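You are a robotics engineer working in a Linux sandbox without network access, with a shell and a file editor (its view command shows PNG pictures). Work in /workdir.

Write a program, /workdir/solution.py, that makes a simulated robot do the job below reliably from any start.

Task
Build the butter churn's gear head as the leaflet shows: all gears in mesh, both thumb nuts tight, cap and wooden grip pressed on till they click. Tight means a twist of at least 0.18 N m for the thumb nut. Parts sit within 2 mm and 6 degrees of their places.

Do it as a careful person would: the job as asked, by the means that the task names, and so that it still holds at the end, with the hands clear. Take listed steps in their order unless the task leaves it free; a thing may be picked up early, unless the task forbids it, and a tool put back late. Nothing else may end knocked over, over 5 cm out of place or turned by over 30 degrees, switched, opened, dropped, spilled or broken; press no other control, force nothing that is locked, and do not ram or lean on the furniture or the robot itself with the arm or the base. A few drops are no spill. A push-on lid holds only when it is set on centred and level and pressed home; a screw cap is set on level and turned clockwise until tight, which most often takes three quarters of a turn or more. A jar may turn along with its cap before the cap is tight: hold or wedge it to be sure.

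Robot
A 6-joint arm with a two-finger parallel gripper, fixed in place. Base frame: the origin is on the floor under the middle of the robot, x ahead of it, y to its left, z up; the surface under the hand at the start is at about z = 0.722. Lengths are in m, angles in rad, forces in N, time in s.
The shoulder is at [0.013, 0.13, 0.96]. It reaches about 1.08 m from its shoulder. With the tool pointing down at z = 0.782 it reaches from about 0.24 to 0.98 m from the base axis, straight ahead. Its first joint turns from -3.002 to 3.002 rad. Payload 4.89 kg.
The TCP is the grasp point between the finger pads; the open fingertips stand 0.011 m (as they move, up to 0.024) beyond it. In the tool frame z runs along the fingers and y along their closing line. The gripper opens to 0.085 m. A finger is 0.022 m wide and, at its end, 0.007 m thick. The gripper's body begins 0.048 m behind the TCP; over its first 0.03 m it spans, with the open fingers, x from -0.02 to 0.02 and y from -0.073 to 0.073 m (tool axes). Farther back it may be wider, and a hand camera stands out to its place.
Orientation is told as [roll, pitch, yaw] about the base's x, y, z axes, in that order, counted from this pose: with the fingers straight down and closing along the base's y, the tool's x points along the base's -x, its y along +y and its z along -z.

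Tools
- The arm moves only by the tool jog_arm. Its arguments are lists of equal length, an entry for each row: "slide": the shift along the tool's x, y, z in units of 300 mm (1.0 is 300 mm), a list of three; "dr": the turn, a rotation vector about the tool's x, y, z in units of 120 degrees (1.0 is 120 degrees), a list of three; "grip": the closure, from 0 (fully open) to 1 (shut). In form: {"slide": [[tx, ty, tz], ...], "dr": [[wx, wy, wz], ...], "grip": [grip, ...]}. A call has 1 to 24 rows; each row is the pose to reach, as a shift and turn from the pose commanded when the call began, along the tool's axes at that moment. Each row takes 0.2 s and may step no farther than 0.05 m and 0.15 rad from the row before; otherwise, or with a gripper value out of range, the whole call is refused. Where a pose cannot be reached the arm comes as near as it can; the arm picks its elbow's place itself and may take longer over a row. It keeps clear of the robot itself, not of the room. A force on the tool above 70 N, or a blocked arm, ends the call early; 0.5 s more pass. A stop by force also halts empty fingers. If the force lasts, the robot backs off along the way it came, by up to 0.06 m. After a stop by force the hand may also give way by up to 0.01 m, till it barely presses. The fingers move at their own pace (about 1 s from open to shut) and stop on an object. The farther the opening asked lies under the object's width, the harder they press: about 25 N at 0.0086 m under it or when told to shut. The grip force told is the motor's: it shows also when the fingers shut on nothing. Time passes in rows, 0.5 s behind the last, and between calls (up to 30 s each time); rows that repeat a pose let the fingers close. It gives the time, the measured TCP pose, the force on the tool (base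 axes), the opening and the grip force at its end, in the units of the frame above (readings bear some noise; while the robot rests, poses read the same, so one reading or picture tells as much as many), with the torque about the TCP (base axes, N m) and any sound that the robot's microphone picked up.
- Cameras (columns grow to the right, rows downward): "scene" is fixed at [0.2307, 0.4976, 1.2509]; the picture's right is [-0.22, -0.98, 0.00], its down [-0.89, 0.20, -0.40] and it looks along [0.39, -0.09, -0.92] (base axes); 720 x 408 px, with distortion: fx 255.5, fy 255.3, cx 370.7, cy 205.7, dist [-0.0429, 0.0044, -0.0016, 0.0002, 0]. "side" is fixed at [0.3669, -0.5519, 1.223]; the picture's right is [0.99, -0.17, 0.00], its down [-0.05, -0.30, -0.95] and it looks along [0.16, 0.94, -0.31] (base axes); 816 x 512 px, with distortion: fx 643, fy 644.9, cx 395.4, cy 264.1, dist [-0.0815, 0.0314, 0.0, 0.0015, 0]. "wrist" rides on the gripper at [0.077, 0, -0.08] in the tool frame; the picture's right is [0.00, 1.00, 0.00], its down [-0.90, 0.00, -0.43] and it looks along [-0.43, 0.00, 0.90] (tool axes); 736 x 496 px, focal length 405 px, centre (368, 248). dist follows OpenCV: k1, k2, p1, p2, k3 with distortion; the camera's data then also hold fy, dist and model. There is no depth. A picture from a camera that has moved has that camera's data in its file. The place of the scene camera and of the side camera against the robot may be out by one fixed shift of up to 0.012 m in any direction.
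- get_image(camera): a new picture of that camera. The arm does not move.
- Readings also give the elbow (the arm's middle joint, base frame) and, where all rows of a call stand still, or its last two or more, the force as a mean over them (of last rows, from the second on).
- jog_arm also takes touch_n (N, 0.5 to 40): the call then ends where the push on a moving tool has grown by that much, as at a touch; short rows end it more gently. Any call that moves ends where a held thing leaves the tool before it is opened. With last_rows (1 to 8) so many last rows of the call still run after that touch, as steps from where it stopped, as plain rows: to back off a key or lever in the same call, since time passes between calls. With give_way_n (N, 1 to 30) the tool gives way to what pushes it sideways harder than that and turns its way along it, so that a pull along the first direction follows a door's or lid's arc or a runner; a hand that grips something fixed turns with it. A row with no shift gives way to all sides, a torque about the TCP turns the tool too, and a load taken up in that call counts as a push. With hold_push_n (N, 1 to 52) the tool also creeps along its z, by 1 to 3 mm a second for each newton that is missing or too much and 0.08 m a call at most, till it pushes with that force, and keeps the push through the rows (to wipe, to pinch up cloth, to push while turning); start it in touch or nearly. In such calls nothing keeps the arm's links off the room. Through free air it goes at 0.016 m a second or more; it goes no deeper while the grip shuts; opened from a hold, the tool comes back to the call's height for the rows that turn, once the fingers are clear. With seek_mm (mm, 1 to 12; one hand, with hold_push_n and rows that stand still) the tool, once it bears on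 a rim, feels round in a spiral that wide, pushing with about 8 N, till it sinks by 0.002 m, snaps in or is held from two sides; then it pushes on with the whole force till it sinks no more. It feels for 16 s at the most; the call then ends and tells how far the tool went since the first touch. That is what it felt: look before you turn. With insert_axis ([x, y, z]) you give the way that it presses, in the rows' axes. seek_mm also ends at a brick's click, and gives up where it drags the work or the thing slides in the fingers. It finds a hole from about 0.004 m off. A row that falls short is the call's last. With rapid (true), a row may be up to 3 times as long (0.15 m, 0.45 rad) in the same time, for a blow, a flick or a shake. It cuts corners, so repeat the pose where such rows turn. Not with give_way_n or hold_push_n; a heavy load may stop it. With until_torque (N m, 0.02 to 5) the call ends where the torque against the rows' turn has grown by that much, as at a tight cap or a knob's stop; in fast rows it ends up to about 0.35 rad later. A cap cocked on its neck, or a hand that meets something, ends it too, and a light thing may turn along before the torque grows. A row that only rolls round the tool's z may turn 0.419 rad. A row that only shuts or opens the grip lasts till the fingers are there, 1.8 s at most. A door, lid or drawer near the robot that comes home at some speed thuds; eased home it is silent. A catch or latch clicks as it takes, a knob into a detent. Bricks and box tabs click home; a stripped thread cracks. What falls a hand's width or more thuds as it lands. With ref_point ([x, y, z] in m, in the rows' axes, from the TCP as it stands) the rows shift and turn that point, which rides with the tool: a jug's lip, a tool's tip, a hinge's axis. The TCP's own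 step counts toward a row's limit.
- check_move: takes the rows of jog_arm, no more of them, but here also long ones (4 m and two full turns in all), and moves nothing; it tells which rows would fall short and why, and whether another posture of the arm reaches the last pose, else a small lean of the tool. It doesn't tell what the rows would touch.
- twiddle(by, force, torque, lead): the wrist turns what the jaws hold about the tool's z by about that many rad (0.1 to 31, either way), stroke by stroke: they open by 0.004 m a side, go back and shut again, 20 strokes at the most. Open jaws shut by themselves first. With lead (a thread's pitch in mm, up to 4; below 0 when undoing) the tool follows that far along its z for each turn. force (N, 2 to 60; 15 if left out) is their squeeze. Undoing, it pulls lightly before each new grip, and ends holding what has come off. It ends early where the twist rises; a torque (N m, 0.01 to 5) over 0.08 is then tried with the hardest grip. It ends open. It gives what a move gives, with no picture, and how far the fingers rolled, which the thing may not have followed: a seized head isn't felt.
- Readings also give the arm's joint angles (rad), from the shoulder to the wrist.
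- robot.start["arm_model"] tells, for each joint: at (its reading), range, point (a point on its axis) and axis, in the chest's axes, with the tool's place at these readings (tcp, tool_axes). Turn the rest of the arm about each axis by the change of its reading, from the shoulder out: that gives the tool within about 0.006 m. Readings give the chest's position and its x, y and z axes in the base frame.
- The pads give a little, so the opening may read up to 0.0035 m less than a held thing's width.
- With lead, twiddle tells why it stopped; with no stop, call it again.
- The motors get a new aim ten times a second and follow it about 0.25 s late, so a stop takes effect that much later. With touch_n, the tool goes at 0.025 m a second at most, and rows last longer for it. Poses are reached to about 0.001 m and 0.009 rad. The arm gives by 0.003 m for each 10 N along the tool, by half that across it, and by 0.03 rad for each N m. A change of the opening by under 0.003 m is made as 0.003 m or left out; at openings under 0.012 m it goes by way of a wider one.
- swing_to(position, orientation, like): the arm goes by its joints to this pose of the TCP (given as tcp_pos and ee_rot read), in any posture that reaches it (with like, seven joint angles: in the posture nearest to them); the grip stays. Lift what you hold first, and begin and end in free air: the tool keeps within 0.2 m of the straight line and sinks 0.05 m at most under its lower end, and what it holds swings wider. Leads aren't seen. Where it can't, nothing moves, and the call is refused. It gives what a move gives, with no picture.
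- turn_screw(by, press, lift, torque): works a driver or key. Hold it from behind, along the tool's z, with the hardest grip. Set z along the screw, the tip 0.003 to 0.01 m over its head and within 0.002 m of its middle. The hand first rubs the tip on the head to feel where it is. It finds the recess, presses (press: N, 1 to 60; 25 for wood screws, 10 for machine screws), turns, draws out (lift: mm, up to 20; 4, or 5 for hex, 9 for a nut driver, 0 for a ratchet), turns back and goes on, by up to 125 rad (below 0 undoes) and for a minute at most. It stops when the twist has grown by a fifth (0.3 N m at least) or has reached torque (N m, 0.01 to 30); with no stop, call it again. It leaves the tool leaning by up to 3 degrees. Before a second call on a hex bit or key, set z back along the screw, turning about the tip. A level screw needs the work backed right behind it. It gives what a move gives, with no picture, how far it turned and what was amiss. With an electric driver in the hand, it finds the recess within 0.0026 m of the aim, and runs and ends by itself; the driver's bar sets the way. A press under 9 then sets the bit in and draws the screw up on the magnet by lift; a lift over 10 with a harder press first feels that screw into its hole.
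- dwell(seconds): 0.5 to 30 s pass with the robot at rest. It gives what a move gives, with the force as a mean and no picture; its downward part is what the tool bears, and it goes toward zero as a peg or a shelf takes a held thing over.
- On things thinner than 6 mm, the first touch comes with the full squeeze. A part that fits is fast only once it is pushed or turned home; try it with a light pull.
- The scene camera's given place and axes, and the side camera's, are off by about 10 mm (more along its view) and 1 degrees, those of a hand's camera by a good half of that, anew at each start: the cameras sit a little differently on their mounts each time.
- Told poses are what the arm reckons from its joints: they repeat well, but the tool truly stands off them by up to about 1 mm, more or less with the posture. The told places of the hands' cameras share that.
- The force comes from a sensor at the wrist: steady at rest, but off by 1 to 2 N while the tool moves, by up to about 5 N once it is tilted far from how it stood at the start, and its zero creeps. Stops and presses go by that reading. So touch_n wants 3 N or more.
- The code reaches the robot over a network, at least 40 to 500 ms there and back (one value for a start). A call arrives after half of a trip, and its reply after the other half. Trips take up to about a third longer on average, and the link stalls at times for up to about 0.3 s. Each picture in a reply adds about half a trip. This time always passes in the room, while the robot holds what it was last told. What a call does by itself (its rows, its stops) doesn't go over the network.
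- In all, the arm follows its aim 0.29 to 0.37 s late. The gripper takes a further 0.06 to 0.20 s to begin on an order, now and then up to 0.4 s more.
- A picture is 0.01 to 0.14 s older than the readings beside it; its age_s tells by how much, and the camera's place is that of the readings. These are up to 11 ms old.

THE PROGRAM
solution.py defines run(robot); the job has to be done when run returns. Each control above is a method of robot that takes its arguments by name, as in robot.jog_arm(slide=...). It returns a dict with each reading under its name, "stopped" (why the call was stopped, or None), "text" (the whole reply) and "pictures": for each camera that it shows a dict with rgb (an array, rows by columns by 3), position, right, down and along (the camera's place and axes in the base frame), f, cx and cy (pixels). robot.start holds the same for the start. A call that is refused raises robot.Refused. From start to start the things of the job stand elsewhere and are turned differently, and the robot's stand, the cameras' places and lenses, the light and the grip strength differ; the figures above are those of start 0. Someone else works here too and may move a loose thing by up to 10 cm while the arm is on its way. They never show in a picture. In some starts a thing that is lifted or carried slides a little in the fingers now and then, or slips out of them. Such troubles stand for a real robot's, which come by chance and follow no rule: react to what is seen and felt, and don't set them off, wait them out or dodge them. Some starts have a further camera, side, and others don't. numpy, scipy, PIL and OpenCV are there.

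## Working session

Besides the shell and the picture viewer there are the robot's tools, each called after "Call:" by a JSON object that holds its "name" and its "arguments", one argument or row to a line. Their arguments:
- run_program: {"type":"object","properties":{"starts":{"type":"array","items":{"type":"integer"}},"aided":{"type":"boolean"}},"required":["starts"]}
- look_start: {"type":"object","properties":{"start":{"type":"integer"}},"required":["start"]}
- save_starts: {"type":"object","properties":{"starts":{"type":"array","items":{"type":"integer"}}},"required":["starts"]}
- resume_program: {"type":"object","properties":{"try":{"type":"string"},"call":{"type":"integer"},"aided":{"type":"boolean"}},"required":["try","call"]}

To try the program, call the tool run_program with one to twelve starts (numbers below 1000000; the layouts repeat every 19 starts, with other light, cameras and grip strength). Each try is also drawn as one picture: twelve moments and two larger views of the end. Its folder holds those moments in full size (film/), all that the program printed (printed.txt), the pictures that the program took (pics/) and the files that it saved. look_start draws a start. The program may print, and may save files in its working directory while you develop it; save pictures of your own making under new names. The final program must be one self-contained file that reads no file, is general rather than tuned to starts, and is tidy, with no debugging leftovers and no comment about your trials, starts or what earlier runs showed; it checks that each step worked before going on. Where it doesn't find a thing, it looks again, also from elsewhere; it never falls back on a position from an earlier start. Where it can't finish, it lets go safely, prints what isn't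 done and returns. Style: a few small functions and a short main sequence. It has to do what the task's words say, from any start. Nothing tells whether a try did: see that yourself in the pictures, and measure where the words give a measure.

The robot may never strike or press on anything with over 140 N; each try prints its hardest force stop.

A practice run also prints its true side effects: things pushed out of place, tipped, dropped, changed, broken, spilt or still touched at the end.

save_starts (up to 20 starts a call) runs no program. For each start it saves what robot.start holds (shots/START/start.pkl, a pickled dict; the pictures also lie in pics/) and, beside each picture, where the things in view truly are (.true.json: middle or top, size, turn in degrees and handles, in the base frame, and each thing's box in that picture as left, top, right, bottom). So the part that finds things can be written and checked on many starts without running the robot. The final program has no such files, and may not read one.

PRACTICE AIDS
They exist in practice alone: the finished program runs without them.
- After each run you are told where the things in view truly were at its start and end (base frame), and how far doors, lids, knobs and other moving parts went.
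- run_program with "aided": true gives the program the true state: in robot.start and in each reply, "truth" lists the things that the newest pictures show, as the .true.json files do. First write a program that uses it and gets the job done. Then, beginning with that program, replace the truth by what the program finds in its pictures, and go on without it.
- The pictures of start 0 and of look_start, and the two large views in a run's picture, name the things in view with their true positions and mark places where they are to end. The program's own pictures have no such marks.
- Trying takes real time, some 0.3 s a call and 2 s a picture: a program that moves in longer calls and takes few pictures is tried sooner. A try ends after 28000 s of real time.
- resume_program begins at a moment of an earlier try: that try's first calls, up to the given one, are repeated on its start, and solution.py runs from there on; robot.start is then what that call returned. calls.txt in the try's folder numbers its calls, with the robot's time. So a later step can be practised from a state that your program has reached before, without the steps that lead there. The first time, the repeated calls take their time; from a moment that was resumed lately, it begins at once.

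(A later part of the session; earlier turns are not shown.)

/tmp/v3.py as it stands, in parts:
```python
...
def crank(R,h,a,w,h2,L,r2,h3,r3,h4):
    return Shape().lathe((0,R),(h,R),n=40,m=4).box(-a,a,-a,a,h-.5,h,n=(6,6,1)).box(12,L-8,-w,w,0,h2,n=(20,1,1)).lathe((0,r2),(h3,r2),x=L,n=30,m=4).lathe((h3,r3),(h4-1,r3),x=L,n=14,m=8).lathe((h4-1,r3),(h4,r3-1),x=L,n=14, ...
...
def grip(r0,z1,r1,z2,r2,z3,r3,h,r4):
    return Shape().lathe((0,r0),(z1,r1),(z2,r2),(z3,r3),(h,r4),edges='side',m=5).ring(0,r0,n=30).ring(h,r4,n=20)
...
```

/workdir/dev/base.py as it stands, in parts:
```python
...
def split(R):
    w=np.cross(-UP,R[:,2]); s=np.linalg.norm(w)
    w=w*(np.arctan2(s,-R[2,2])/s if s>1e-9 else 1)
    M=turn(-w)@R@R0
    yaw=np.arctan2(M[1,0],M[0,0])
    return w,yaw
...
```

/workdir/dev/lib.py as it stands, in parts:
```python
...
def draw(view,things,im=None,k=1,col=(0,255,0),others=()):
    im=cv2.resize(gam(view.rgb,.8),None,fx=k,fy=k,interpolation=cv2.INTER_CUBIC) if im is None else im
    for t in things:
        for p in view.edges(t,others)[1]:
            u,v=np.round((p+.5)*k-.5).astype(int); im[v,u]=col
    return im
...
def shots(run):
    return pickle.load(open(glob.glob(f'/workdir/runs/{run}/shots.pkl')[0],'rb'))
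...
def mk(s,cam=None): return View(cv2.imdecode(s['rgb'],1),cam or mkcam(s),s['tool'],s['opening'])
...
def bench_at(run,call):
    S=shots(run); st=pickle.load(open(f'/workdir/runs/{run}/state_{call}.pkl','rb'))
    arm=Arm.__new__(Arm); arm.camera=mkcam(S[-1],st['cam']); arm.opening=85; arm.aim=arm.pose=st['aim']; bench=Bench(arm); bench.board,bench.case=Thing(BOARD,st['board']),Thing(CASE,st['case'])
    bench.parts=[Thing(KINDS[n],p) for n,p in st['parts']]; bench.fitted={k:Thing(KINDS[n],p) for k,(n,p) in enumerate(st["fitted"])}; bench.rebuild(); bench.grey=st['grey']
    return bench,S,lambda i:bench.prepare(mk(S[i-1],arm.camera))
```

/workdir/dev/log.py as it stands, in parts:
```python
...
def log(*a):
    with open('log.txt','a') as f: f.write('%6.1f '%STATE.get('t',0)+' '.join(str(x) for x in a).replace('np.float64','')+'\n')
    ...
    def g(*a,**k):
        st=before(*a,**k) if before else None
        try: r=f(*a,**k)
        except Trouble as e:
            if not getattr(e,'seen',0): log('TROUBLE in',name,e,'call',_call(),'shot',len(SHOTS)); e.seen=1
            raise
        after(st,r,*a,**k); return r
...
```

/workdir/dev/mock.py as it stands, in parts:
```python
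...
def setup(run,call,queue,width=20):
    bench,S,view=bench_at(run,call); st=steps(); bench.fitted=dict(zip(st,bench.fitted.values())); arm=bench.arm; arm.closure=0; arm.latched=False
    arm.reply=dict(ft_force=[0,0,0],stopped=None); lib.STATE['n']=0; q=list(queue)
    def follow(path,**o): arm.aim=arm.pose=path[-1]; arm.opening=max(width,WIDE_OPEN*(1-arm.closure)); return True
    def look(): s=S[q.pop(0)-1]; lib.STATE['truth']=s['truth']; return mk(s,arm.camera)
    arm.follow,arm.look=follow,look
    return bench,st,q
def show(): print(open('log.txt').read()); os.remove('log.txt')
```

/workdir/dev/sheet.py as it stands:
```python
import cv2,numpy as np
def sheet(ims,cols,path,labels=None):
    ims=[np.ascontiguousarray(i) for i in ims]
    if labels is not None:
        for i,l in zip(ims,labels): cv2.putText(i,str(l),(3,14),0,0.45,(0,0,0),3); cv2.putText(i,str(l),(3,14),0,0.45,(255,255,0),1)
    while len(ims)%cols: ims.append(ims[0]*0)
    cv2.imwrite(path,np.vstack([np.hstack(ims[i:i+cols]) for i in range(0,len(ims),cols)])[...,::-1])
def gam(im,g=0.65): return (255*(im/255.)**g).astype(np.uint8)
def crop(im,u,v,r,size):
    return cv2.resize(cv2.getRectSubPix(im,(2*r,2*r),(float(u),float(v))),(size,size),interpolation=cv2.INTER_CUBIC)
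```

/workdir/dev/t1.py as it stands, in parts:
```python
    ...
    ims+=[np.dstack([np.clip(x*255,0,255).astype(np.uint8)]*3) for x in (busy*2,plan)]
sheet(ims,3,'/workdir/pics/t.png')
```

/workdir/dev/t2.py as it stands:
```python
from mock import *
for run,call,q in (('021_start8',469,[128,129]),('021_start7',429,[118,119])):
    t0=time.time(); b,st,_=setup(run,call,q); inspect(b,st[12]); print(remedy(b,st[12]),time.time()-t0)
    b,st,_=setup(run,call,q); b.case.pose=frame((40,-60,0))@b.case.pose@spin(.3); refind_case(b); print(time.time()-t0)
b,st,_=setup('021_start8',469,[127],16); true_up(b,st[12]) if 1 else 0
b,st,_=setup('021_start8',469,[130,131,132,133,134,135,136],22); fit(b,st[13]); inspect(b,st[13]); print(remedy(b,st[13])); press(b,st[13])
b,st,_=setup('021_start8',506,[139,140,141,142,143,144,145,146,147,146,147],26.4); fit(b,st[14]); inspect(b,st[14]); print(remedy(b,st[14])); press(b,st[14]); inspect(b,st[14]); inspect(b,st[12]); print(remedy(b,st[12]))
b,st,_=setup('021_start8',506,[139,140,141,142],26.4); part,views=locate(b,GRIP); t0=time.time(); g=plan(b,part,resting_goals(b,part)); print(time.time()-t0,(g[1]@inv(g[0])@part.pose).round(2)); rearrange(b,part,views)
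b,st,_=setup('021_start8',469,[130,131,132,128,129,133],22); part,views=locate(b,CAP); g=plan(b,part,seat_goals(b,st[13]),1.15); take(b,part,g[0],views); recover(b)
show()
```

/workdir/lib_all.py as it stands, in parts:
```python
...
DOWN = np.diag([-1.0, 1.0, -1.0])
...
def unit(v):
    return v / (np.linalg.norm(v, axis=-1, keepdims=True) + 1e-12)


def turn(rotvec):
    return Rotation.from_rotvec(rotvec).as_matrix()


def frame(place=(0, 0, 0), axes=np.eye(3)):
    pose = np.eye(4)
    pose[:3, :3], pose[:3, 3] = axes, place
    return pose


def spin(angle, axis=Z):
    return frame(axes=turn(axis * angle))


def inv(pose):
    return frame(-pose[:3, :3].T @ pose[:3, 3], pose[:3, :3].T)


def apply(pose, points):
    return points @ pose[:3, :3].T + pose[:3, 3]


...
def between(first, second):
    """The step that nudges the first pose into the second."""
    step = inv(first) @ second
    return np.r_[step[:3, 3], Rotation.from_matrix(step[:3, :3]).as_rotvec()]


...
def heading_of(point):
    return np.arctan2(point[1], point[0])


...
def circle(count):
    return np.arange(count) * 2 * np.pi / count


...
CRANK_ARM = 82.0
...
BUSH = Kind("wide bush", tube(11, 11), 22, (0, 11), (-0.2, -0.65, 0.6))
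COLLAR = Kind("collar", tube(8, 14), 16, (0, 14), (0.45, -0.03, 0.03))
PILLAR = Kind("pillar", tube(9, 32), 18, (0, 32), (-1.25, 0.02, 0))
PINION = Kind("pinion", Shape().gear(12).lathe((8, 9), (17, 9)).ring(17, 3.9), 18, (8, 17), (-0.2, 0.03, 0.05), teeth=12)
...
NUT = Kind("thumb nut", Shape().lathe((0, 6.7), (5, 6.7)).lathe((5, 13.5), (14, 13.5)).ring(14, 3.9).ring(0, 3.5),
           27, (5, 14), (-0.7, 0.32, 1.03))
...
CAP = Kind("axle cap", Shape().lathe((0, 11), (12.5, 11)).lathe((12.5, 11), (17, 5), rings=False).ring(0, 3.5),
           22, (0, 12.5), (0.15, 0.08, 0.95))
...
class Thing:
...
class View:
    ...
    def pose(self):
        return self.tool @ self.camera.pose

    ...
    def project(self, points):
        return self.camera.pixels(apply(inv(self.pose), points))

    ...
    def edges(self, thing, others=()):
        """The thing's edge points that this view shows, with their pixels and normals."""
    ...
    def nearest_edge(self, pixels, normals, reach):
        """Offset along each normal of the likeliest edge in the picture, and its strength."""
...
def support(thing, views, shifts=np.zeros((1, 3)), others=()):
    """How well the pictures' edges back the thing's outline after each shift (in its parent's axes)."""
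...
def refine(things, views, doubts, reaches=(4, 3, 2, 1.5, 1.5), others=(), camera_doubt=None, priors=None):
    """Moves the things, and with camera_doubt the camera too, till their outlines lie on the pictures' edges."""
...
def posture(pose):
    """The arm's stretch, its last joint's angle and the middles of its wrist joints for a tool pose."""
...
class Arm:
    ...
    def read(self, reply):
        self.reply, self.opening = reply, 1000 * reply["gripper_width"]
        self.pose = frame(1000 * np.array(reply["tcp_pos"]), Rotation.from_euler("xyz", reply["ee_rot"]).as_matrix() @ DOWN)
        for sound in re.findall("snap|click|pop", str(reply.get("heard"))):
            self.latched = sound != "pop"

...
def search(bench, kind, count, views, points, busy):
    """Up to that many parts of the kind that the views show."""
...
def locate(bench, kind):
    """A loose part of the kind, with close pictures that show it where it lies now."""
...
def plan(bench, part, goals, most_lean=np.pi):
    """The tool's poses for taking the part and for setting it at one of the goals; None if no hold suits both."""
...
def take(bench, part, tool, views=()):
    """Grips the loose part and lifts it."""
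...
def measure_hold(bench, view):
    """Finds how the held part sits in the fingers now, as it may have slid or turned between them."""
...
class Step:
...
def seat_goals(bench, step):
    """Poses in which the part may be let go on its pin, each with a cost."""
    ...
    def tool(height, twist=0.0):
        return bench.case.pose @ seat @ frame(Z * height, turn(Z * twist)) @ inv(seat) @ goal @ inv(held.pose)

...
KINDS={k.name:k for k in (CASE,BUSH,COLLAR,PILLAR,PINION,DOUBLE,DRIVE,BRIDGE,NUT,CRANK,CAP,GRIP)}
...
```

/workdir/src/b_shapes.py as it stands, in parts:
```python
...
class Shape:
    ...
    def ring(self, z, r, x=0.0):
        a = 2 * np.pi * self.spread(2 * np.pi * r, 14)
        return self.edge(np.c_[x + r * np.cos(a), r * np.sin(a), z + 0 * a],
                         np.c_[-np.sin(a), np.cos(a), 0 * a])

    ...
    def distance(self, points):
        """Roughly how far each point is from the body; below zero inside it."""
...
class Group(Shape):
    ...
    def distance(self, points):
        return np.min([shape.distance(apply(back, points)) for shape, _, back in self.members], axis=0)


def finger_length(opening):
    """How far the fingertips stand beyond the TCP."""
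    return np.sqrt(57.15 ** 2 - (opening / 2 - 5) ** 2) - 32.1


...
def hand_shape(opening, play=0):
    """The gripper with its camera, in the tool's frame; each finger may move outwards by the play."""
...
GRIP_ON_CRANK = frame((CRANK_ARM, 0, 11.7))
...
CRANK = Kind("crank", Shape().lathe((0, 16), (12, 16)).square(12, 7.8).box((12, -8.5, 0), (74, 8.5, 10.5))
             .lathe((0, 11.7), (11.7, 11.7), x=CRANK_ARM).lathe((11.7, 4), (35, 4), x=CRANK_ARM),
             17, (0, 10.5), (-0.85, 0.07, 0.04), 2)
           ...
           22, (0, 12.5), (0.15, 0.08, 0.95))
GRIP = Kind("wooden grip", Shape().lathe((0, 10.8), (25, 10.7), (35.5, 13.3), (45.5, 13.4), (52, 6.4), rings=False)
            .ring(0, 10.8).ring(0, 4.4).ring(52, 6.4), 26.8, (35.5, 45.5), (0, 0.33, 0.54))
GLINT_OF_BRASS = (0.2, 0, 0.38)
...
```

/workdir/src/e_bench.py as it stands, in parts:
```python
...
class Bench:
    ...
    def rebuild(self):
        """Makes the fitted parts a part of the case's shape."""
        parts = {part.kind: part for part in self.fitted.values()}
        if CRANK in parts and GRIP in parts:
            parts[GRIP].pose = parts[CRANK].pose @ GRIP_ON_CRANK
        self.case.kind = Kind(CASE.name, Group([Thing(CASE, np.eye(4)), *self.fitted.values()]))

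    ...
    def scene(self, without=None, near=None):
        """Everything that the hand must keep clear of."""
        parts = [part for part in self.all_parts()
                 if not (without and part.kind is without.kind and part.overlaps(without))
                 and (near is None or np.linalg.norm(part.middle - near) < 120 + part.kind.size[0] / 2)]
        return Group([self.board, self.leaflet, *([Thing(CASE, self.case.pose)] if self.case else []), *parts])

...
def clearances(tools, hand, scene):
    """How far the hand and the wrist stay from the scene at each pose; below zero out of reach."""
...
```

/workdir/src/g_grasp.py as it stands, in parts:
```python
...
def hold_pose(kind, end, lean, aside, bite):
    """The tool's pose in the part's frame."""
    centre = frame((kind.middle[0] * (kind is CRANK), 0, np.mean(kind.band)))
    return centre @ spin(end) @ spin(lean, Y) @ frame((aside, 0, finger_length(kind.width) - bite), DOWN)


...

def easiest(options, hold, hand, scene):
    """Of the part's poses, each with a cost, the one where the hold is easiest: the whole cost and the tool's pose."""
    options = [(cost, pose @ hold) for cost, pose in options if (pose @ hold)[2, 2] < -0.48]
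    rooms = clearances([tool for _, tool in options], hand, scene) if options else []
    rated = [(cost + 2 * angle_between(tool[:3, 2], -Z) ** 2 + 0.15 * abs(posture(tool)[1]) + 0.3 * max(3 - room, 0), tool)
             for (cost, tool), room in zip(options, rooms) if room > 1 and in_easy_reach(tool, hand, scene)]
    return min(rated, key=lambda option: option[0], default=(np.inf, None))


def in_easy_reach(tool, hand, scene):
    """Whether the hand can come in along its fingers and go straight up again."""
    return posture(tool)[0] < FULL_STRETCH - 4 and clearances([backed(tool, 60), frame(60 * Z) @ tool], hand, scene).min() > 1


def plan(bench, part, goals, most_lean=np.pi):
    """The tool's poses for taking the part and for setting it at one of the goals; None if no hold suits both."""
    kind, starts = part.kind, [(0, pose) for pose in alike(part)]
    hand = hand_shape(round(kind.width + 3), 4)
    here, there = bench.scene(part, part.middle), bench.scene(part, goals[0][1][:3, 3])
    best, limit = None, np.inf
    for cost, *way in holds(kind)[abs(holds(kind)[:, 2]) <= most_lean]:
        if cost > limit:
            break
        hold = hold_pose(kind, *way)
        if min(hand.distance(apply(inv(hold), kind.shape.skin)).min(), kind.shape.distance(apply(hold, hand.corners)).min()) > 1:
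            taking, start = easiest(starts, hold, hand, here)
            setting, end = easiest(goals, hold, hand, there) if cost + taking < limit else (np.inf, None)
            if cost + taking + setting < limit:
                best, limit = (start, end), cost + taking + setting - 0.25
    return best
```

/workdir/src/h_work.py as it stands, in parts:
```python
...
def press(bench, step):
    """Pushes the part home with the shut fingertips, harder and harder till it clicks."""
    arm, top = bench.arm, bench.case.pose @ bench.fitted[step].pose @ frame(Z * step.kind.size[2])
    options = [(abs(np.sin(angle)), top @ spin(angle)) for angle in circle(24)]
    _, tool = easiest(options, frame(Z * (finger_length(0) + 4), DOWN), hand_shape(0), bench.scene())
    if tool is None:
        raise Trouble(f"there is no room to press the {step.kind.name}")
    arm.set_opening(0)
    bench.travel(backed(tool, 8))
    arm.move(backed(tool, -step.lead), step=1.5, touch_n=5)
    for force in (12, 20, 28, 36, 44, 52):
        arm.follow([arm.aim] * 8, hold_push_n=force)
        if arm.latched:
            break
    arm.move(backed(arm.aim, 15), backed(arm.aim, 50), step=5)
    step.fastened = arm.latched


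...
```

```bash
cd /workdir && sed -i "s/b,st,_=setup('021_start8',469,\[127\],16); true_up(b,st\[12\]) if 1 else 0/b,st,_=setup('021_start8',469,[125,126,127],16); inspect(b,st[12]); remedy(b,st[12]); true_up(b,st[12])/" dev/t2.py && ./py dev/t2.py
```

```text
None 5.019783020019531
13.62721562385559
None 4.975473165512085
13.63174295425415
<function _wrap.<locals>.g at 0x7fed6270d4e0>
<function _wrap.<locals>.g at 0x7fed6270d4e0>
<function _wrap.<locals>.g at 0x7fed6270d120>
64.87275648117065 [[  0.5   -0.87   0.   349.86]
 [  0.87   0.5   -0.   547.43]
 [  0.    -0.     1.   731.  ]
 [  0.     0.     0.     1.  ]]
   0.0  case [-0.12  0.02 -0.    0.02  0.02  0.01] s 0.61 ERR [-0.3  0.3 -0.2] truetilt 0 yaw -122
   0.0 inspect [-0.07 -0.57  1.78 -0.88  5.2   0.25] crank [508.2 480.  822.9] tilt 5.4 yaw -122 ERR [ 0.2  0.  -0.1] truetilt 5 yaw -122 s 0.60 shot 0
   0.0 REFIND case [-47.59 -54.2    0.08   0.02   0.02 -17.18] s [0.05 0.23 0.6 ] ERR [-0.3  0.2 -0.2] truetilt 0 yaw -122 shot 0
   0.0  case [-0.01 -0.   -0.   -0.   -0.01  0.  ] s 0.64 ERR [ 1.1 -0.9  0.3] truetilt 1 yaw -158
   0.0 inspect [-0.14  0.24  1.76  0.43  5.78  0.21] crank [519.3 417.  821.2] tilt 6.9 yaw -158 ERR [ 0.3 -1.   0.2] truetilt 7 yaw -158 s 0.61 shot 0
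   0.0 REFIND case [ -6.   -71.51   0.4    0.02  -0.42 -16.92] s [0.04 0.22 0.58] ERR [ 1.1 -1.3  0.9] truetilt 1 yaw -158 shot 0
   0.0  case [-0.16  0.   -0.41 -0.03 -0.11 -0.01] s 0.52 ERR [-0.2  0.4 -0.6] truetilt 0 yaw -122
   0.0 inspect [ 0.1  -0.29  1.86 -1.57  5.22  5.14] crank [511.6 478.2 822.5] tilt 5.4 yaw -117 ERR [-0.4  0.2 -0.5] truetilt 5 yaw -117 s 0.63 shot 0
   0.0 remedy true_up call 0
   0.0 TRUE_UP
   0.0 plan [5, 5] tip [38.85 -0.   -3.75]
   0.0 reached [ 0.16 -0.04 -0.04  0.1  -0.02  0.12] crank [511.6 478.  822.4] tilt 5.4 yaw -117 ERR [-0.4  0.  -0.6] truetilt 5 yaw -117
   0.0 let go F [0 0 0] p [509.24 481.28 827.96]
   0.0 located axle cap [232.1 576.3 730.7] tilt 0.0 yaw -0 ERR [0.1 0.3 0.7] truetilt 0 yaw 131 s 0.87 shot 0
   0.0 plan [0, 0] tip [-0.    0.    1.25]
   0.0 reached [ 0.06 -0.01  0.07 -0.07 -0.01  0.  ] axle cap [232.1 576.3 730.7] tilt 0.1 yaw -0 ERR [0.1 0.3 0.7] truetilt 0 yaw 131
   0.0 took w 22.0 F [0 0 0]
   0.0  hold SLID [ 1.    1.04  0.02 -1.49  1.35  0.  ] s 0.28/0.62 axle cap [528.3 511.9 886.3] tilt 1.9 yaw 13 ERR [-0.7 -1.1  2.3] truetilt 0 yaw 144 shot 0
   0.0  case [-0.09  0.03 -0.2  -0.03  0.    0.02] s 0.55 ERR [-0.2  0.2 -0.4] truetilt 0 yaw -122
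   0.0  hold [-0.02  0.09 -0.02  0.13 -0.16  0.  ] s 0.59/0.62 axle cap [528.1 512.2 850.2] tilt 1.7 yaw 13 ERR [-0.9 -0.8  2.2] truetilt 0 yaw 144 shot 0
   0.0  case [-0.07 -0.13 -0.    0.   -0.03  0.02] s 0.56 ERR [-0.3  0.4 -0.4] truetilt 0 yaw -122
   0.0 let go F [0 0 0] p [528.65 512.06 848.56]
   0.0  case [ 0.13  0.11  0.1  -0.07 -0.05 -0.04] s 0.59 ERR [-0.2  0.2 -0.3] truetilt 0 yaw -122
   0.0 inspect [-0.03 -0.41  1.28  0.02  0.    0.  ] axle cap [529.7 514.2 831.7] tilt 0.1 yaw -122 ERR [-0.3  0.2  0.7] truetilt 0 yaw 144 s 0.90 shot 0
   0.0 remedy press call 0
   0.0 located wooden grip [656.4 467.6 743.5] tilt 86.6 yaw -19 ERR [-0.6 -0.4 -0.5] truetilt 86 yaw 78 s 0.84 shot 0
   0.0 plan [41, 41] tip [ 3.59 -0.   37.02]
   0.0 reached [-0.4   0.23 -0.01  0.1   0.02 -0.  ] wooden grip [656.4 467.8 743.9] tilt 86.6 yaw -19 ERR [-0.6 -0.2 -0.1] truetilt 86 yaw 78
   0.0 took w 26.4 F [0 0 0]
   0.0  hold SLID [-3.71 -0.2  10.2   0.17  2.37 -0.  ] s 0.33/0.64 wooden grip [483.1 437.4 916.8] tilt 7.7 yaw -122 ERR [1.1 2.4 9.8] truetilt 5 yaw 33 shot 0
   0.0  case [ 0.04  0.24 -0.07  0.03 -0.02  0.04] s 0.53 ERR [-0.1  0.2 -0.5] truetilt 0 yaw -122
   0.0  hold [ 0.15  0.09  0.13  0.09 -0.18 -0.  ] s 0.64/0.66 wooden grip [484.5 440.2 881.2] tilt 7.4 yaw -122 ERR [ 1.5  2.2 10.2] truetilt 5 yaw 33 shot 0
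   0.0  case [-0.03 -0.09  0.13  0.   -0.04 -0.01] s 0.44 ERR [-0.2  0.4 -0.4] truetilt 0 yaw -122
   0.0 let go F [0 0 0] p [490.99 450.56 858.17]
   0.0  case [ 0.17 -0.05  0.06  0.03 -0.02 -0.06] s 0.62 ERR [-0.3  0.3 -0.3] truetilt 0 yaw -122
   0.0 inspect [0. 0. 0. 0. 0. 0.] wooden grip [484.9 442.  839.7] tilt 4.6 yaw -122 ERR [-0.1 -0.  -1.3] truetilt 5 yaw 33 s 0.74 shot 0
   0.0 remedy press call 0
   0.0  case [-0.37 -0.01 -0.59  0.01  0.13  0.06] s 0.58 ERR [-0.2  0.5 -0.9] truetilt 0 yaw -122
   0.0 inspect [0. 0. 0. 0. 0. 0.] wooden grip [486.2 439.9 835.1] tilt 8.8 yaw -120 ERR [ 1.2 -1.1 -1.9] truetilt 8 yaw 32 s 0.70 shot 0
   0.0  case [-0.07  0.02 -0.03  0.02  0.01  0.  ] s 0.60 ERR [-0.2  0.5 -1. ] truetilt 0 yaw -122
   0.0 inspect [-0.53  0.24  3.82  0.27  8.73  1.76] crank [509.5 479.2 821.7] tilt 8.9 yaw -120 ERR [ 0.5  0.2 -1.3] truetilt 8 yaw -122 s 0.61 shot 0
   0.0 remedy true_up call 0
   0.0 located wooden grip [656.4 467.6 743.5] tilt 86.6 yaw -19 ERR [-0.6 -0.4 -0.5] truetilt 86 yaw 78 s 0.84 shot 0
   0.0 plan [41, 46] tip [ 3.59 -0.   37.02]
   0.0 REARRANGE
   0.0 plan [41, 46] tip [ 3.59 -0.   37.02]
   0.0 reached [-0.4   0.23 -0.01  0.1   0.02 -0.  ] wooden grip [656.4 467.8 743.9] tilt 86.6 yaw -19 ERR [-0.6 -0.2 -0.1] truetilt 86 yaw 78
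   0.0 took w 26.4 F [0 0 0]
   0.0 SET_DOWN
   0.0  hold SLID [ 22.2    0.63   0.84  -0.18 -18.29  -0.03] s 0.32/0.45 wooden grip [473.5 423.2 905.9] tilt 68.1 yaw 60 ERR [ -8.5 -11.8  -1.1] truetilt 5 yaw 33 shot 0
   0.0 let go F [0 0 0] p [341.77 531.76 792.85]
   0.0 located axle cap [232.1 576.3 730.7] tilt 0.0 yaw -0 ERR [0.1 0.3 0.7] truetilt 0 yaw 131 s 0.87 shot 0
   0.0 plan [0, 0] tip [-0.    0.    1.25]
   0.0 reached [ 0.06 -0.01  0.07 -0.07 -0.01  0.  ] axle cap [232.1 576.3 730.7] tilt 0.1 yaw -0 ERR [0.1 0.3 0.7] truetilt 0 yaw 131
   0.0 took w 22.0 F [0 0 0]
   0.0 REFIND case [-0.06  0.01 -0.    0.02  0.02  0.01] s [0.6  0.23 0.6 ] ERR [-0.3  0.2 -0.2] truetilt 0 yaw -122 shot 0
   0.0 SET_DOWN
   0.0  hold SLID [ 1.    1.04  0.02 -1.49  1.35  0.  ] s 0.28/0.62 axle cap [528.3 511.9 886.3] tilt 1.9 yaw 13 ERR [-0.7 -1.1  2.3] truetilt 0 yaw 144 shot 0
   0.0 let go F [0 0 0] p [230.54 574.59 748.13]
```

```bash
cd /workdir && cat > dev/t3.py <<'EOF'
from mock import *
ims=[]
for run,call,q,sh in (('021_start8',506,[139,140,141],142),('021_start7',466,[167,168,169],170)):
    b,st,_=setup(run,call,q,26.4)
    if run[-1]=='7': b.parts=[Thing(GRIP,frame((132,580,735))@frame(-GRIP.middle))]
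    part,views=locate(b,GRIP); g=plan(b,part,seat_goals(b,st[14]),1.15); take(b,part,g[0],views)
    v=mk(shots(run)[sh-1],b.arm.camera); h=Thing(GRIP,b.held.pose,True); refine([h],[v],[[1,1,1,.02,.02,.01]]); measure_hold(b,v)
    k=3; u=v.project(apply(v.tool@h.pose,GRIP.middle))*k; base=draw(v,[],k=k)
    for t,c in ((None,0),(h,(0,255,0)),(b.held,(0,0,255))):
        im=base.copy()
        for p in v.edges(t)[1] if t else []: cv2.circle(im,tuple(np.round((p+.5)*k).astype(int)),2,c,-1)
        ims.append(im[max(0,int(u[1])-260):int(u[1])+260,int(u[0])-240:int(u[0])+240])
sheet(ims,3,'/workdir/pics/t.png'); show()
EOF
./py dev/t3.py
```

```text
   0.0 located wooden grip [656.4 467.6 743.5] tilt 86.6 yaw -19 ERR [-0.6 -0.4 -0.5] truetilt 86 yaw 78 s 0.84 shot 0
   0.0 plan [41, 41] tip [ 3.59 -0.   37.02]
   0.0 reached [-0.4   0.23 -0.01  0.1   0.02 -0.  ] wooden grip [656.4 467.8 743.9] tilt 86.6 yaw -19 ERR [-0.6 -0.2 -0.1] truetilt 86 yaw 78
   0.0 took w 26.4 F [0 0 0]
   0.0  hold SLID [-3.71 -0.2  10.2   0.17  2.37 -0.  ] s 0.33/0.64 wooden grip [483.1 437.4 916.8] tilt 7.7 yaw -122 ERR [-173.9  -30.6  172.8] truetilt 86 yaw 78 shot 0
   0.0 located wooden grip [132.1 579.4 734.9] tilt 86.9 yaw 108 ERR [ 0.1 -0.6 -0.1] truetilt 86 yaw -159 s 0.67 shot 0
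   0.0 plan [41, 39] tip [ 3.59  0.   37.02]
   0.0 reached [ 0.43 -0.17  0.05  0.08  0.01  0.  ] wooden grip [132.3 579.5 734.5] tilt 86.9 yaw 108 ERR [ 0.3 -0.5 -0.5] truetilt 86 yaw -159
   0.0 took w 26.4 F [0 0 0]
   0.0  hold SLID [-4.38 -0.    9.9  -0.01  2.37  0.  ] s 0.25/0.58 wooden grip [470.8 398.2 915.2] tilt 9.3 yaw -158 ERR [ 338.8 -181.8  180.2] truetilt 86 yaw -159 shot 0
```

View /workdir/pics/t.png

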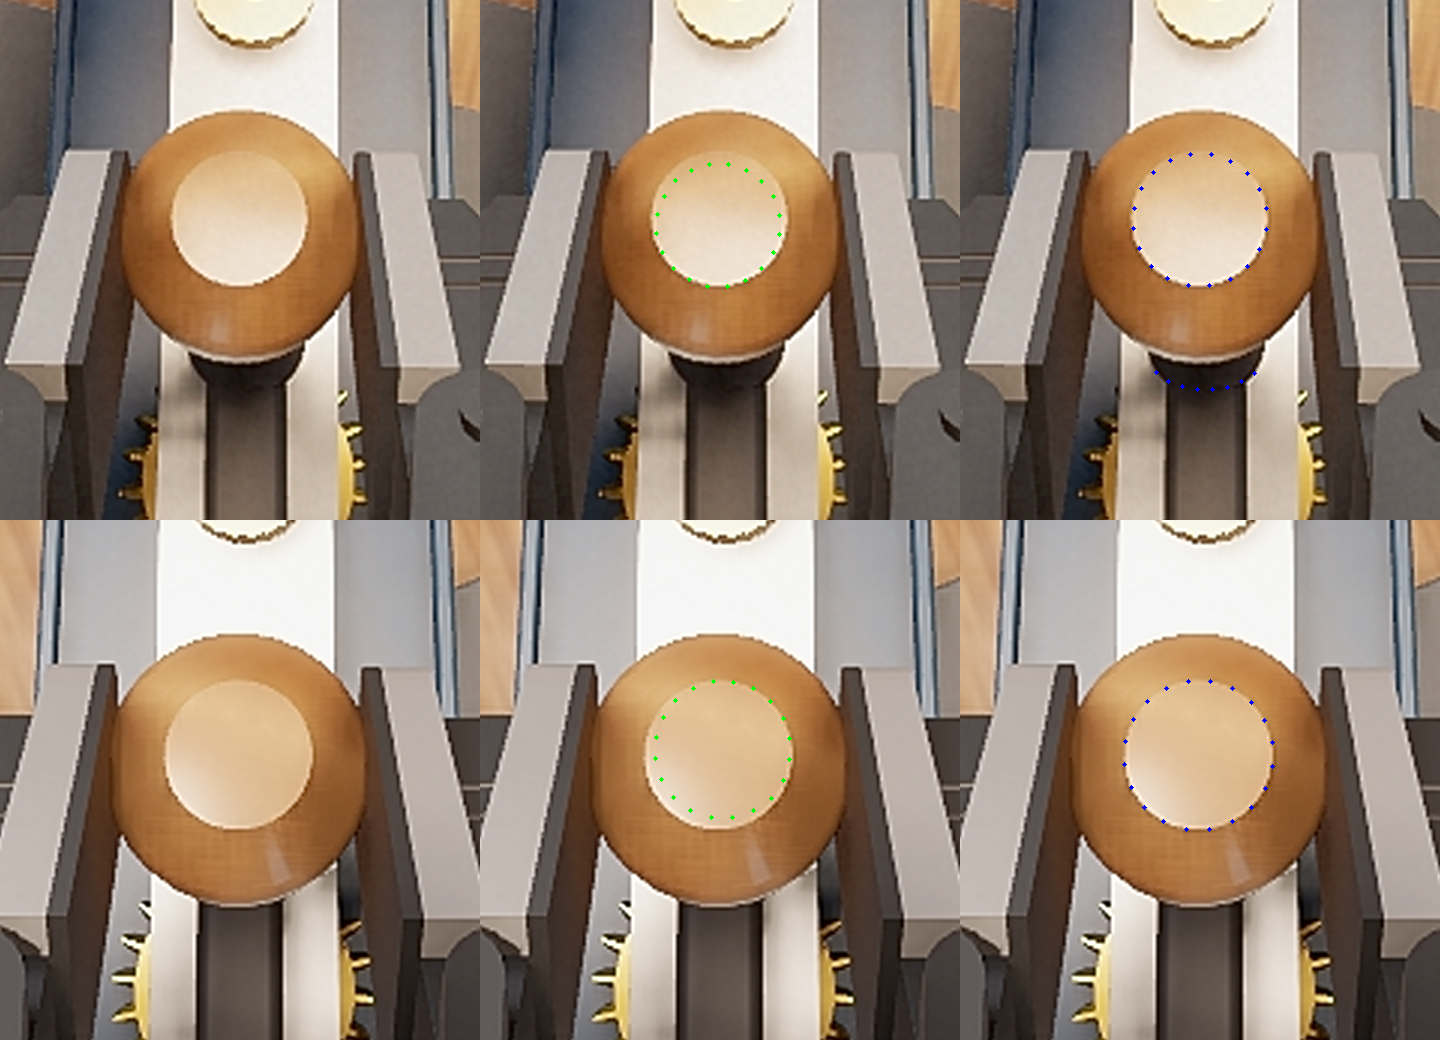

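```bash
cd /workdir && python - <<'EOF'
def sub(f,a,b):
    s=open(f).read(); assert s.count(a)==1,(f,a,s.count(a)); open(f,'w').write(s.replace(a,b))
sub('src/b_shapes.py','''(45.5, 13.4), (52, 6.4), rings=False)
            .ring(0, 10.8).ring(0, 4.4).ring(52, 6.4),''','''(45.5, 13.4), (52, 7), rings=False)
            .ring(0, 10.8).ring(0, 4.4).ring(45.5, 13.4).ring(52, 7),''')
sub('src/e_bench.py','''        parts = {part.kind: part for part in self.fitted.values()}
        if CRANK in parts and GRIP in parts:
            parts[GRIP].pose = parts[CRANK].pose @ GRIP_ON_CRANK
''','''        for (step, grip), crank in product(self.fitted.items(), self.fitted.values()):
            if step.kind is GRIP and step.fastened and crank.kind is CRANK:
                grip.pose = crank.pose @ GRIP_ON_CRANK
''')
f='src/g_grasp.py'
s=open(f).read(); a=s.index('def easiest('); b=s.index('def in_easy_reach')
s=s[:a]+'''def ranked(options, hold):
    """For the part's poses, each with a cost: the costs and poses of the tool, the most upright first."""
    tools = np.array([pose for _, pose in options]) @ hold
    tilts = np.arccos(np.clip(-tools[:, 2, 2], -1, 1))
    costs = np.array([cost for cost, _ in options]) + 2 * tilts ** 2
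    return [(costs[k], tools[k]) for k in np.argsort(costs) if tilts[k] < 1.07]


def easiest(tools, hand, scene, limit=np.inf):
    """Of the ranked poses the easiest that is clear, with its whole cost; None if none stays under the limit."""
    best = None
    for cost, tool in tools:
        cost += 0.15 * abs(posture(tool)[1]) if cost < limit else 0
        room = clearances([tool], hand, scene)[0] if cost < limit else 0
        cost += 0.3 * max(3 - room, 0)
        if room > 1 and cost < limit and in_easy_reach(tool, hand, scene):
            limit, best = cost, tool
    return limit, best


'''+s[b:]
a=s.index('        hold = hold_pose(kind, *way)')
s=s[:a]+'''        hold = hold_pose(kind, *way)
        takings, settings = ranked(starts, hold), ranked(goals, hold)
        if takings and settings and cost + takings[0][0] + settings[0][0] < limit and spares(kind, hold, hand):
            taking, start = easiest(takings, hand, here, limit - cost - settings[0][0])
            setting, end = easiest(settings * (start is not None), hand, there, limit - cost - taking * (start is not None))
            if end is not None:
                best, limit = (start, end), cost + taking + setting - 0.25
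    return best
'''
s=s.replace('''            setting, end = easiest(settings * (start is not None), hand, there, limit - cost - taking * (start is not None))
''','''            setting, end = (0, None) if start is None else easiest(settings, hand, there, limit - cost - taking)
''')
s=s.replace('def plan(bench','''def spares(kind, hold, hand):
    """Whether the open hand clears the part itself."""
    return min(hand.distance(apply(inv(hold), kind.shape.skin)).min(), kind.shape.distance(apply(hold, hand.corners)).min()) > 1


def plan(bench''')
open(f,'w').write(s)
sub('src/h_work.py','easiest(options, frame(Z * (finger_length(0) + 4), DOWN), hand_shape(0), bench.scene())','easiest(ranked(options, frame(Z * (finger_length(0) + 4), DOWN)), hand_shape(0), bench.scene())')
EOF
cat > dev/t4.py <<'EOF'
import lib
from lib import *
import re,sys
rng=np.random.default_rng(0)
for run in sys.argv[1:]:
    S=shots(run); call=sorted(int(f.split('_')[-1][:-4]) for f in glob.glob(f'/workdir/runs/{run}/state_*'))[-1]; b,_,_=bench_at(run,call)
    for l in open(f'/workdir/runs/{run}/log.txt').readlines():
        m=re.search(r' hold .* s \S+ (.*) \[(.*)\] tilt (\S+) yaw (\S+) ERR.*shot (\d+)',l)
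        if not m or int(m[5])%2: continue
        k=KINDS[m[1]]; c=np.array(m[2].split(),float); v=mk(S[int(m[5])-1]); b.arm.opening=v.opening
        R=b.case.pose[:3,:3]@turn(Y*np.radians(5.3)*(k is GRIP)); R=R@turn(Z*(np.radians(float(m[4]))-heading_of(R[:,0])))
        true=inv(v.tool)@frame(c-R@k.middle,R); out=[]
        for j in range(5):
            piv=frame(Z*(finger_length(k.width)-9)); d=frame((rng.uniform(-4,4),0,rng.uniform(-6,6)))@piv@spin(rng.uniform(-.2,.2),Y)@inv(piv) if j else np.eye(4)
            b.held=Thing(k,d@true,True); s0=support(b.held,[v])[0]; measure_hold(b,v); e=between(true,b.held.pose)
            out.append(('s %.2f->%.2f '%(s0,support(b.held,[v])[0]) if j==0 else '')+'(xy%.1f z%.1f t%.1f)'%(np.hypot(*e[:2]),e[2],57.3*np.hypot(*e[3:5])))
        print(run[4:],m[5],k.name[-6:],*out,flush=True)
EOF
(./py dev/t4.py 021_start7 > /tmp/a.txt & ./py dev/t4.py 021_start8 > /tmp/b.txt; wait; cat /tmp/a.txt /tmp/b.txt)
```

```text
Traceback (most recent call last):
  File "/workdir/dev/t4.py", line 6, in <module>
    S=shots(run); call=sorted(int(f.split('_')[-1][:-4]) for f in glob.glob(f'/workdir/runs/{run}/state_*'))[-1]; b,_,_=bench_at(run,call)
                                                                                                                        ~~~~~~~~^^^^^^^^^^
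  File "/workdir/dev/lib.py", line 30, in bench_at
    bench.parts=[Thing(KINDS[n],p) for n,p in st['parts']]; bench.fitted={k:Thing(KINDS[n],p) for k,(n,p) in enumerate(st["fitted"])}; bench.rebuild(); bench.grey=st['grey']
                                                                                                                                       ~~~~~~~~~~~~~^^
  File "/workdir/lib_all.py", line 657, in rebuild
    if step.kind is GRIP and step.fastened and crank.kind is CRANK:
       ^^^^^^^^^
AttributeError: 'int' object has no attribute 'kind'
Traceback (most recent call last):
  File "/workdir/dev/t4.py", line 6, in <module>
    S=shots(run); call=sorted(int(f.split('_')[-1][:-4]) for f in glob.glob(f'/workdir/runs/{run}/state_*'))[-1]; b,_,_=bench_at(run,call)
                                                                                                                        ~~~~~~~~^^^^^^^^^^
  File "/workdir/dev/lib.py", line 30, in bench_at
    bench.parts=[Thing(KINDS[n],p) for n,p in st['parts']]; bench.fitted={k:Thing(KINDS[n],p) for k,(n,p) in enumerate(st["fitted"])}; bench.rebuild(); bench.grey=st['grey']
                                                                                                                                       ~~~~~~~~~~~~~^^
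  File "/workdir/lib_all.py", line 657, in rebuild
    if step.kind is GRIP and step.fastened and crank.kind is CRANK:
       ^^^^^^^^^
AttributeError: 'int' object has no attribute 'kind'
```

```bash
cd /workdir && sed -i 's/bench.fitted={k:Thing/bench.fitted={Step(KINDS[n],0,0):Thing/' dev/lib.py && (./py dev/t4.py 021_start7 > /tmp/a.txt & ./py dev/t4.py 021_start8 > /tmp/b.txt; wait; cat /tmp/a.txt /tmp/b.txt)
```

```text
start7 26 e bush s 0.63->0.64 (xy0.1 z0.0 t0.4) (xy0.4 z-0.6 t0.4) (xy0.6 z0.2 t2.0) (xy0.6 z-0.9 t0.3) (xy0.6 z-1.8 t2.3)
start7 34 pinion s 0.60->0.60 (xy0.0 z0.0 t0.1) (xy1.1 z0.7 t2.9) (xy0.8 z0.8 t0.8) (xy1.0 z0.6 t2.9) (xy0.9 z0.9 t1.0)
start7 40 pinion s 0.65->0.66 (xy0.0 z0.0 t0.1) (xy0.5 z-0.4 t0.3) (xy0.0 z-0.2 t0.6) (xy0.4 z0.3 t0.5) (xy0.4 z-0.4 t0.1)
start7 48 e gear s 0.68->0.68 (xy0.1 z0.0 t0.2) (xy0.1 z-0.2 t0.2) (xy0.3 z-0.4 t0.2) (xy0.0 z0.8 t1.4) (xy0.2 z-0.3 t0.2)
start7 54 e gear s 0.63->0.64 (xy0.1 z-0.0 t0.2) (xy0.1 z-0.1 t0.1) (xy0.3 z-0.5 t0.2) (xy0.4 z-0.7 t0.2) (xy0.4 z-0.7 t0.2)
start7 62 pillar s 0.57->0.57 (xy0.1 z-0.0 t0.2) (xy0.6 z-0.5 t0.1) (xy1.7 z-3.2 t1.6) (xy0.8 z-1.4 t1.9) (xy1.3 z-2.3 t1.0)
start7 68 pillar s 0.51->0.52 (xy0.0 z-0.0 t0.3) (xy2.4 z-4.4 t2.2) (xy2.4 z-4.5 t2.2) (xy2.3 z-4.1 t1.9) (xy1.9 z-3.6 t1.8)
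start7 76 collar s 0.56->0.56 (xy0.0 z0.1 t0.1) (xy0.2 z-0.2 t0.1) (xy1.5 z-2.3 t0.7) (xy0.8 z-1.2 t0.3) (xy0.8 z-0.7 t0.8)
start7 82 collar s 0.57->0.56 (xy0.1 z0.1 t0.1) (xy1.3 z-2.5 t1.8) (xy1.5 z-2.5 t0.9) (xy1.0 z-1.8 t1.4) (xy0.6 z-1.1 t0.7)
start7 90 bridge s 0.69->0.69 (xy0.0 z-0.0 t0.1) (xy0.5 z-0.2 t0.1) (xy0.0 z-0.0 t0.1) (xy1.2 z0.4 t0.7) (xy0.1 z-0.0 t0.2)
start7 96 mb nut s 0.74->0.75 (xy0.1 z0.0 t0.1) (xy0.8 z0.8 t1.4) (xy0.7 z0.7 t1.1) (xy0.1 z-0.1 t0.3) (xy0.5 z-0.6 t0.2)
start7 106 mb nut s 0.68->0.69 (xy0.1 z-0.0 t0.4) (xy0.7 z0.5 t1.2) (xy1.7 z1.5 t2.8) (xy0.8 z0.7 t1.2) (xy2.1 z2.0 t3.4)
start7 116 crank s 0.70->0.70 (xy0.1 z0.1 t0.2) (xy0.2 z0.0 t0.2) (xy0.2 z-0.0 t0.2) (xy0.1 z0.0 t0.2) (xy0.1 z0.1 t0.2)
start7 124 le cap s 0.62->0.62 (xy0.1 z0.1 t0.1) (xy0.8 z1.0 t1.3) (xy0.4 z0.0 t2.8) (xy0.4 z0.3 t1.6) (xy0.9 z1.2 t1.2)
start7 170 n grip s 0.70->0.85 (xy0.5 z-0.3 t0.1) (xy1.3 z-0.7 t1.0) (xy0.4 z-1.6 t0.1) (xy1.0 z-0.6 t0.6) (xy0.4 z-1.2 t0.9)
start8 34 e bush s 0.67->0.67 (xy0.2 z0.1 t0.2) (xy0.1 z-0.3 t0.8) (xy0.4 z-1.5 t2.1) (xy0.2 z-0.7 t1.0) (xy0.2 z-1.0 t1.9)
start8 40 pinion s 0.55->0.55 (xy0.0 z0.0 t0.1) (xy0.1 z-0.0 t0.4) (xy2.3 z-4.2 t1.0) (xy0.8 z1.0 t0.6) (xy0.9 z0.9 t1.0)
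start8 48 pinion s 0.60->0.60 (xy0.0 z-0.0 t0.1) (xy0.0 z-0.1 t0.2) (xy0.1 z-0.4 t0.9) (xy0.4 z0.3 t0.6) (xy0.4 z-0.6 t0.1)
start8 54 e gear s 0.66->0.65 (xy0.1 z0.1 t0.2) (xy0.1 z-0.3 t0.3) (xy0.3 z-0.7 t0.2) (xy0.1 z1.1 t1.5) (xy0.3 z-0.7 t0.2)
start8 62 e gear s 0.58->0.60 (xy0.1 z-0.0 t0.2) (xy0.2 z-0.2 t0.2) (xy0.3 z-0.8 t0.4) (xy0.6 z-1.5 t0.5) (xy0.5 z-1.3 t0.5)
start8 68 pillar s 0.46->0.46 (xy0.1 z-0.1 t0.2) (xy1.6 z-1.5 t0.4) (xy1.8 z-3.8 t1.6) (xy1.1 z-2.5 t1.4) (xy0.8 z-1.2 t0.4)
start8 76 pillar s 0.40->0.47 (xy3.6 z-4.9 t0.3) (xy2.0 z-3.2 t0.6) (xy2.5 z-3.8 t0.5) (xy3.4 z-5.7 t1.6) (xy3.1 z-4.0 t0.1)
start8 82 collar s 0.61->0.67 (xy1.6 z-3.0 t2.0) (xy2.2 z-4.1 t2.2) (xy2.5 z-4.6 t2.6) (xy2.2 z-4.1 t2.3) (xy1.4 z-2.6 t1.3)
start8 90 collar s 0.44->0.44 (xy0.1 z0.0 t0.1) (xy1.3 z-2.3 t0.3) (xy0.2 z1.0 t6.0) (xy1.6 z-3.0 t1.5) (xy0.2 z0.8 t3.6)
start8 96 bridge s 0.63->0.66 (xy0.0 z-0.0 t0.2) (xy2.1 z-0.1 t0.2) (xy2.1 z-0.1 t0.1) (xy0.0 z-0.0 t0.1) (xy0.0 z0.2 t0.4)
start8 104 mb nut s 0.75->0.75 (xy0.0 z0.0 t0.1) (xy0.0 z0.1 t0.3) (xy0.8 z0.8 t0.8) (xy0.8 z0.8 t0.7) (xy0.4 z-0.6 t0.2)
start8 114 mb nut s 0.69->0.70 (xy0.0 z0.1 t0.2) (xy0.0 z0.1 t0.2) (xy0.0 z0.0 t0.3) (xy0.6 z-0.6 t1.0) (xy0.6 z-0.7 t1.2)
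start8 124 crank s 0.69->0.70 (xy0.1 z0.2 t0.2) (xy0.2 z0.0 t0.3) (xy0.2 z0.1 t0.3) (xy0.1 z0.2 t0.2) (xy0.1 z0.3 t0.2)
start8 134 le cap s 0.59->0.59 (xy0.1 z0.2 t0.0) (xy0.4 z-0.2 t3.7) (xy0.5 z-1.3 t2.7) (xy0.1 z-0.5 t2.0) (xy0.6 z0.3 t3.6)
start8 142 n grip s 0.77->0.88 (xy0.4 z-0.0 t0.2) (xy1.5 z-1.2 t1.0) (xy0.3 z0.3 t0.2) (xy1.5 z0.1 t1.2) (xy1.9 z-2.0 t1.2)
```

```bash
cd /workdir && cat > dev/t5.py <<'EOF'
import lib
from lib import *
import re,sys,collections
D=collections.defaultdict(list); ims=[]
for run in sys.argv[1:]:
    S=shots(run); call=sorted(int(f.split('_')[-1][:-4]) for f in glob.glob(f'/workdir/runs/{run}/state_*'))[-1]; b,_,_=bench_at(run,call)
    for l in open(f'/workdir/runs/{run}/log.txt').readlines():
        m=re.search(r' hold .* s \S+ (.*) \[(.*)\] tilt (\S+) yaw (\S+) ERR \[(.*)\].*shot (\d+)',l)
        if not m: continue
        k=KINDS[m[1]]; c=np.array(m[2].split(),float); v=mk(S[int(m[6])-1])
        R=b.case.pose[:3,:3]@turn(Y*np.radians(5.3)*(k is GRIP)); R=R@turn(Z*(np.radians(float(m[4]))-heading_of(R[:,0])))
        t=Thing(k,inv(v.tool)@frame(c-R@k.middle,R),True); refine([t],[v],[[1,1,.05,.005,.005,.02]],(3,2))
        D[k.name,'err',0].append(np.array(m[5].split(),float))
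        pts,px,n=v.edges(t); off,stg=v.nearest_edge(px,n,3)
        cx=CRANK_ARM*(pts[:,0]>65)*(k is CRANK); rad=pts*(1,1,0)-np.outer(cx,X); r=np.linalg.norm(rad,axis=1)
        rate=((v.project(apply(v.tool@t.pose,pts+.1*unit(rad)))-px)*n).sum(1)/.1
        for key,o,s,q in zip(zip(pts[:,2].round(1),r.round(1)),off,stg,rate):
            if s>.4 and abs(q)>1.5: D[(k.name,*key)].append(o/q)
        if k in (PILLAR,COLLAR,BUSH,CAP,NUT,PINION) and not any(a==k.name for a,_ in ims):
            u=v.project(apply(v.tool@t.pose,k.middle)); im=crop(gam(v.rgb,.7),*u,60,480)
            for p in px: cv2.circle(im,tuple(np.round((p-u)*4+239.5).astype(int)),1,(0,255,0),-1)
            ims.append((k.name,im))
for key in sorted(D,key=str):
    if key[1]=='err': print(key[0],'truth err mean',np.mean(D[key],0))
    elif len(D[key])>14: print('   ',key[0],'z %.1f r %.1f'%key[1:],len(D[key]),'dr quartiles',np.percentile(D[key],[25,50,75]))
sheet([i for _,i in ims],3,'/workdir/pics/t.png')
EOF
./py dev/t5.py 021_start8 021_start7
```

```text
axle cap truth err mean [ 0.15 -0.32  0.7 ]
    axle cap z 0.0 r 11.0 56 dr quartiles [0.   0.04 0.14]
    axle cap z 12.5 r 11.0 88 dr quartiles [-0.26 -0.02  0.12]
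bridge truth err mean [ 0.23 -0.43 -0.1 ]
    bridge z 6.0 r 28.4 16 dr quartiles [-0.06 -0.03  0.01]
    bridge z 6.0 r 30.7 16 dr quartiles [-0.14 -0.1  -0.  ]
    bridge z 6.0 r 33.1 16 dr quartiles [-0.    0.01  0.06]
    bridge z 6.0 r 35.6 16 dr quartiles [-0.13 -0.01  0.14]
collar truth err mean [ 0.1  -0.28 -0.  ]
    collar z 0.0 r 8.0 69 dr quartiles [0.01 0.04 0.07]
    collar z 14.0 r 3.5 112 dr quartiles [-0.33  0.16  0.47]
    collar z 14.0 r 8.0 116 dr quartiles [-0.05  0.01  0.04]
crank truth err mean [ 0.23 -0.33 -0.45]
    crank z 0.0 r 11.7 60 dr quartiles [-0.03  0.    0.05]
    crank z 11.7 r 11.7 126 dr quartiles [0.07 0.18 0.28]
    crank z 11.7 r 4.0 28 dr quartiles [-0.22 -0.18 -0.13]
    crank z 12.0 r 10.4 24 dr quartiles [-0.36 -0.04  0.12]
    crank z 12.0 r 16.0 57 dr quartiles [-0.03  0.06  0.13]
    crank z 12.0 r 7.9 32 dr quartiles [-0.3   0.01  0.14]
    crank z 12.0 r 8.3 32 dr quartiles [-0.23  0.    0.16]
    crank z 12.0 r 9.2 32 dr quartiles [-0.09  0.02  0.15]
    crank z 35.0 r 4.0 56 dr quartiles [-0.02  0.    0.03]
double gear truth err mean [ 0.07 -0.23  0.17]
    double gear z 22.0 r 10.0 43 dr quartiles [-0.06 -0.04 -0.01]
    double gear z 31.0 r 10.0 79 dr quartiles [-0.05 -0.02  0.03]
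    double gear z 31.0 r 3.9 56 dr quartiles [0.09 0.2  0.22]
    double gear z 8.0 r 24.4 167 dr quartiles [-0.01  0.05  0.12]
drive gear truth err mean [ 0.17 -0.38  0.3 ]
    drive gear z 44.0 r 11.3 28 dr quartiles [-0.3  -0.27 -0.24]
    drive gear z 57.0 r 3.8 32 dr quartiles [-0.03 -0.    0.09]
    drive gear z 57.0 r 4.6 32 dr quartiles [-0.15 -0.01  0.04]
    drive gear z 57.0 r 7.6 16 dr quartiles [-0.12  0.01  0.03]
    drive gear z 57.0 r 8.4 16 dr quartiles [-0.16 -0.06  0.03]
    drive gear z 8.0 r 11.3 62 dr quartiles [0.02 0.1  0.16]
    drive gear z 8.0 r 31.9 274 dr quartiles [-0.04  0.02  0.12]
pillar truth err mean [ 0.29 -0.25 -0.21]
    pillar z 0.0 r 9.0 93 dr quartiles [-0.01  0.04  0.11]
    pillar z 32.0 r 3.5 112 dr quartiles [-0.36  0.19  0.56]
    pillar z 32.0 r 9.0 125 dr quartiles [-0.05 -0.02  0.01]
pinion truth err mean [ 0.08 -0.36  0.39]
    pinion z 17.0 r 3.9 112 dr quartiles [0.17 0.21 0.26]
    pinion z 17.0 r 9.0 139 dr quartiles [-0.03  0.    0.03]
    pinion z 8.0 r 11.9 71 dr quartiles [-0.15  0.    0.13]
    pinion z 8.0 r 9.0 82 dr quartiles [-0.07 -0.02  0.03]
thumb nut truth err mean [ 0.16 -0.36  0.14]
    thumb nut z 14.0 r 13.5 223 dr quartiles [-0.05 -0.02  0.03]
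    thumb nut z 14.0 r 3.9 112 dr quartiles [0.18 0.25 0.31]
    thumb nut z 5.0 r 13.5 120 dr quartiles [-0.01  0.01  0.05]
wide bush truth err mean [ 0.1  -0.62  0.65]
    wide bush z 0.0 r 11.0 60 dr quartiles [0.07 0.12 0.18]
    wide bush z 11.0 r 11.0 93 dr quartiles [-0.11 -0.03  0.03]
    wide bush z 11.0 r 3.5 56 dr quartiles [-0.57 -0.28  0.4 ]
wooden grip truth err mean [0.17 0.45 0.25]
    wooden grip z 45.5 r 13.4 106 dr quartiles [-0.12 -0.05  0.01]
    wooden grip z 52.0 r 7.0 88 dr quartiles [-0.02  0.03  0.07]
```

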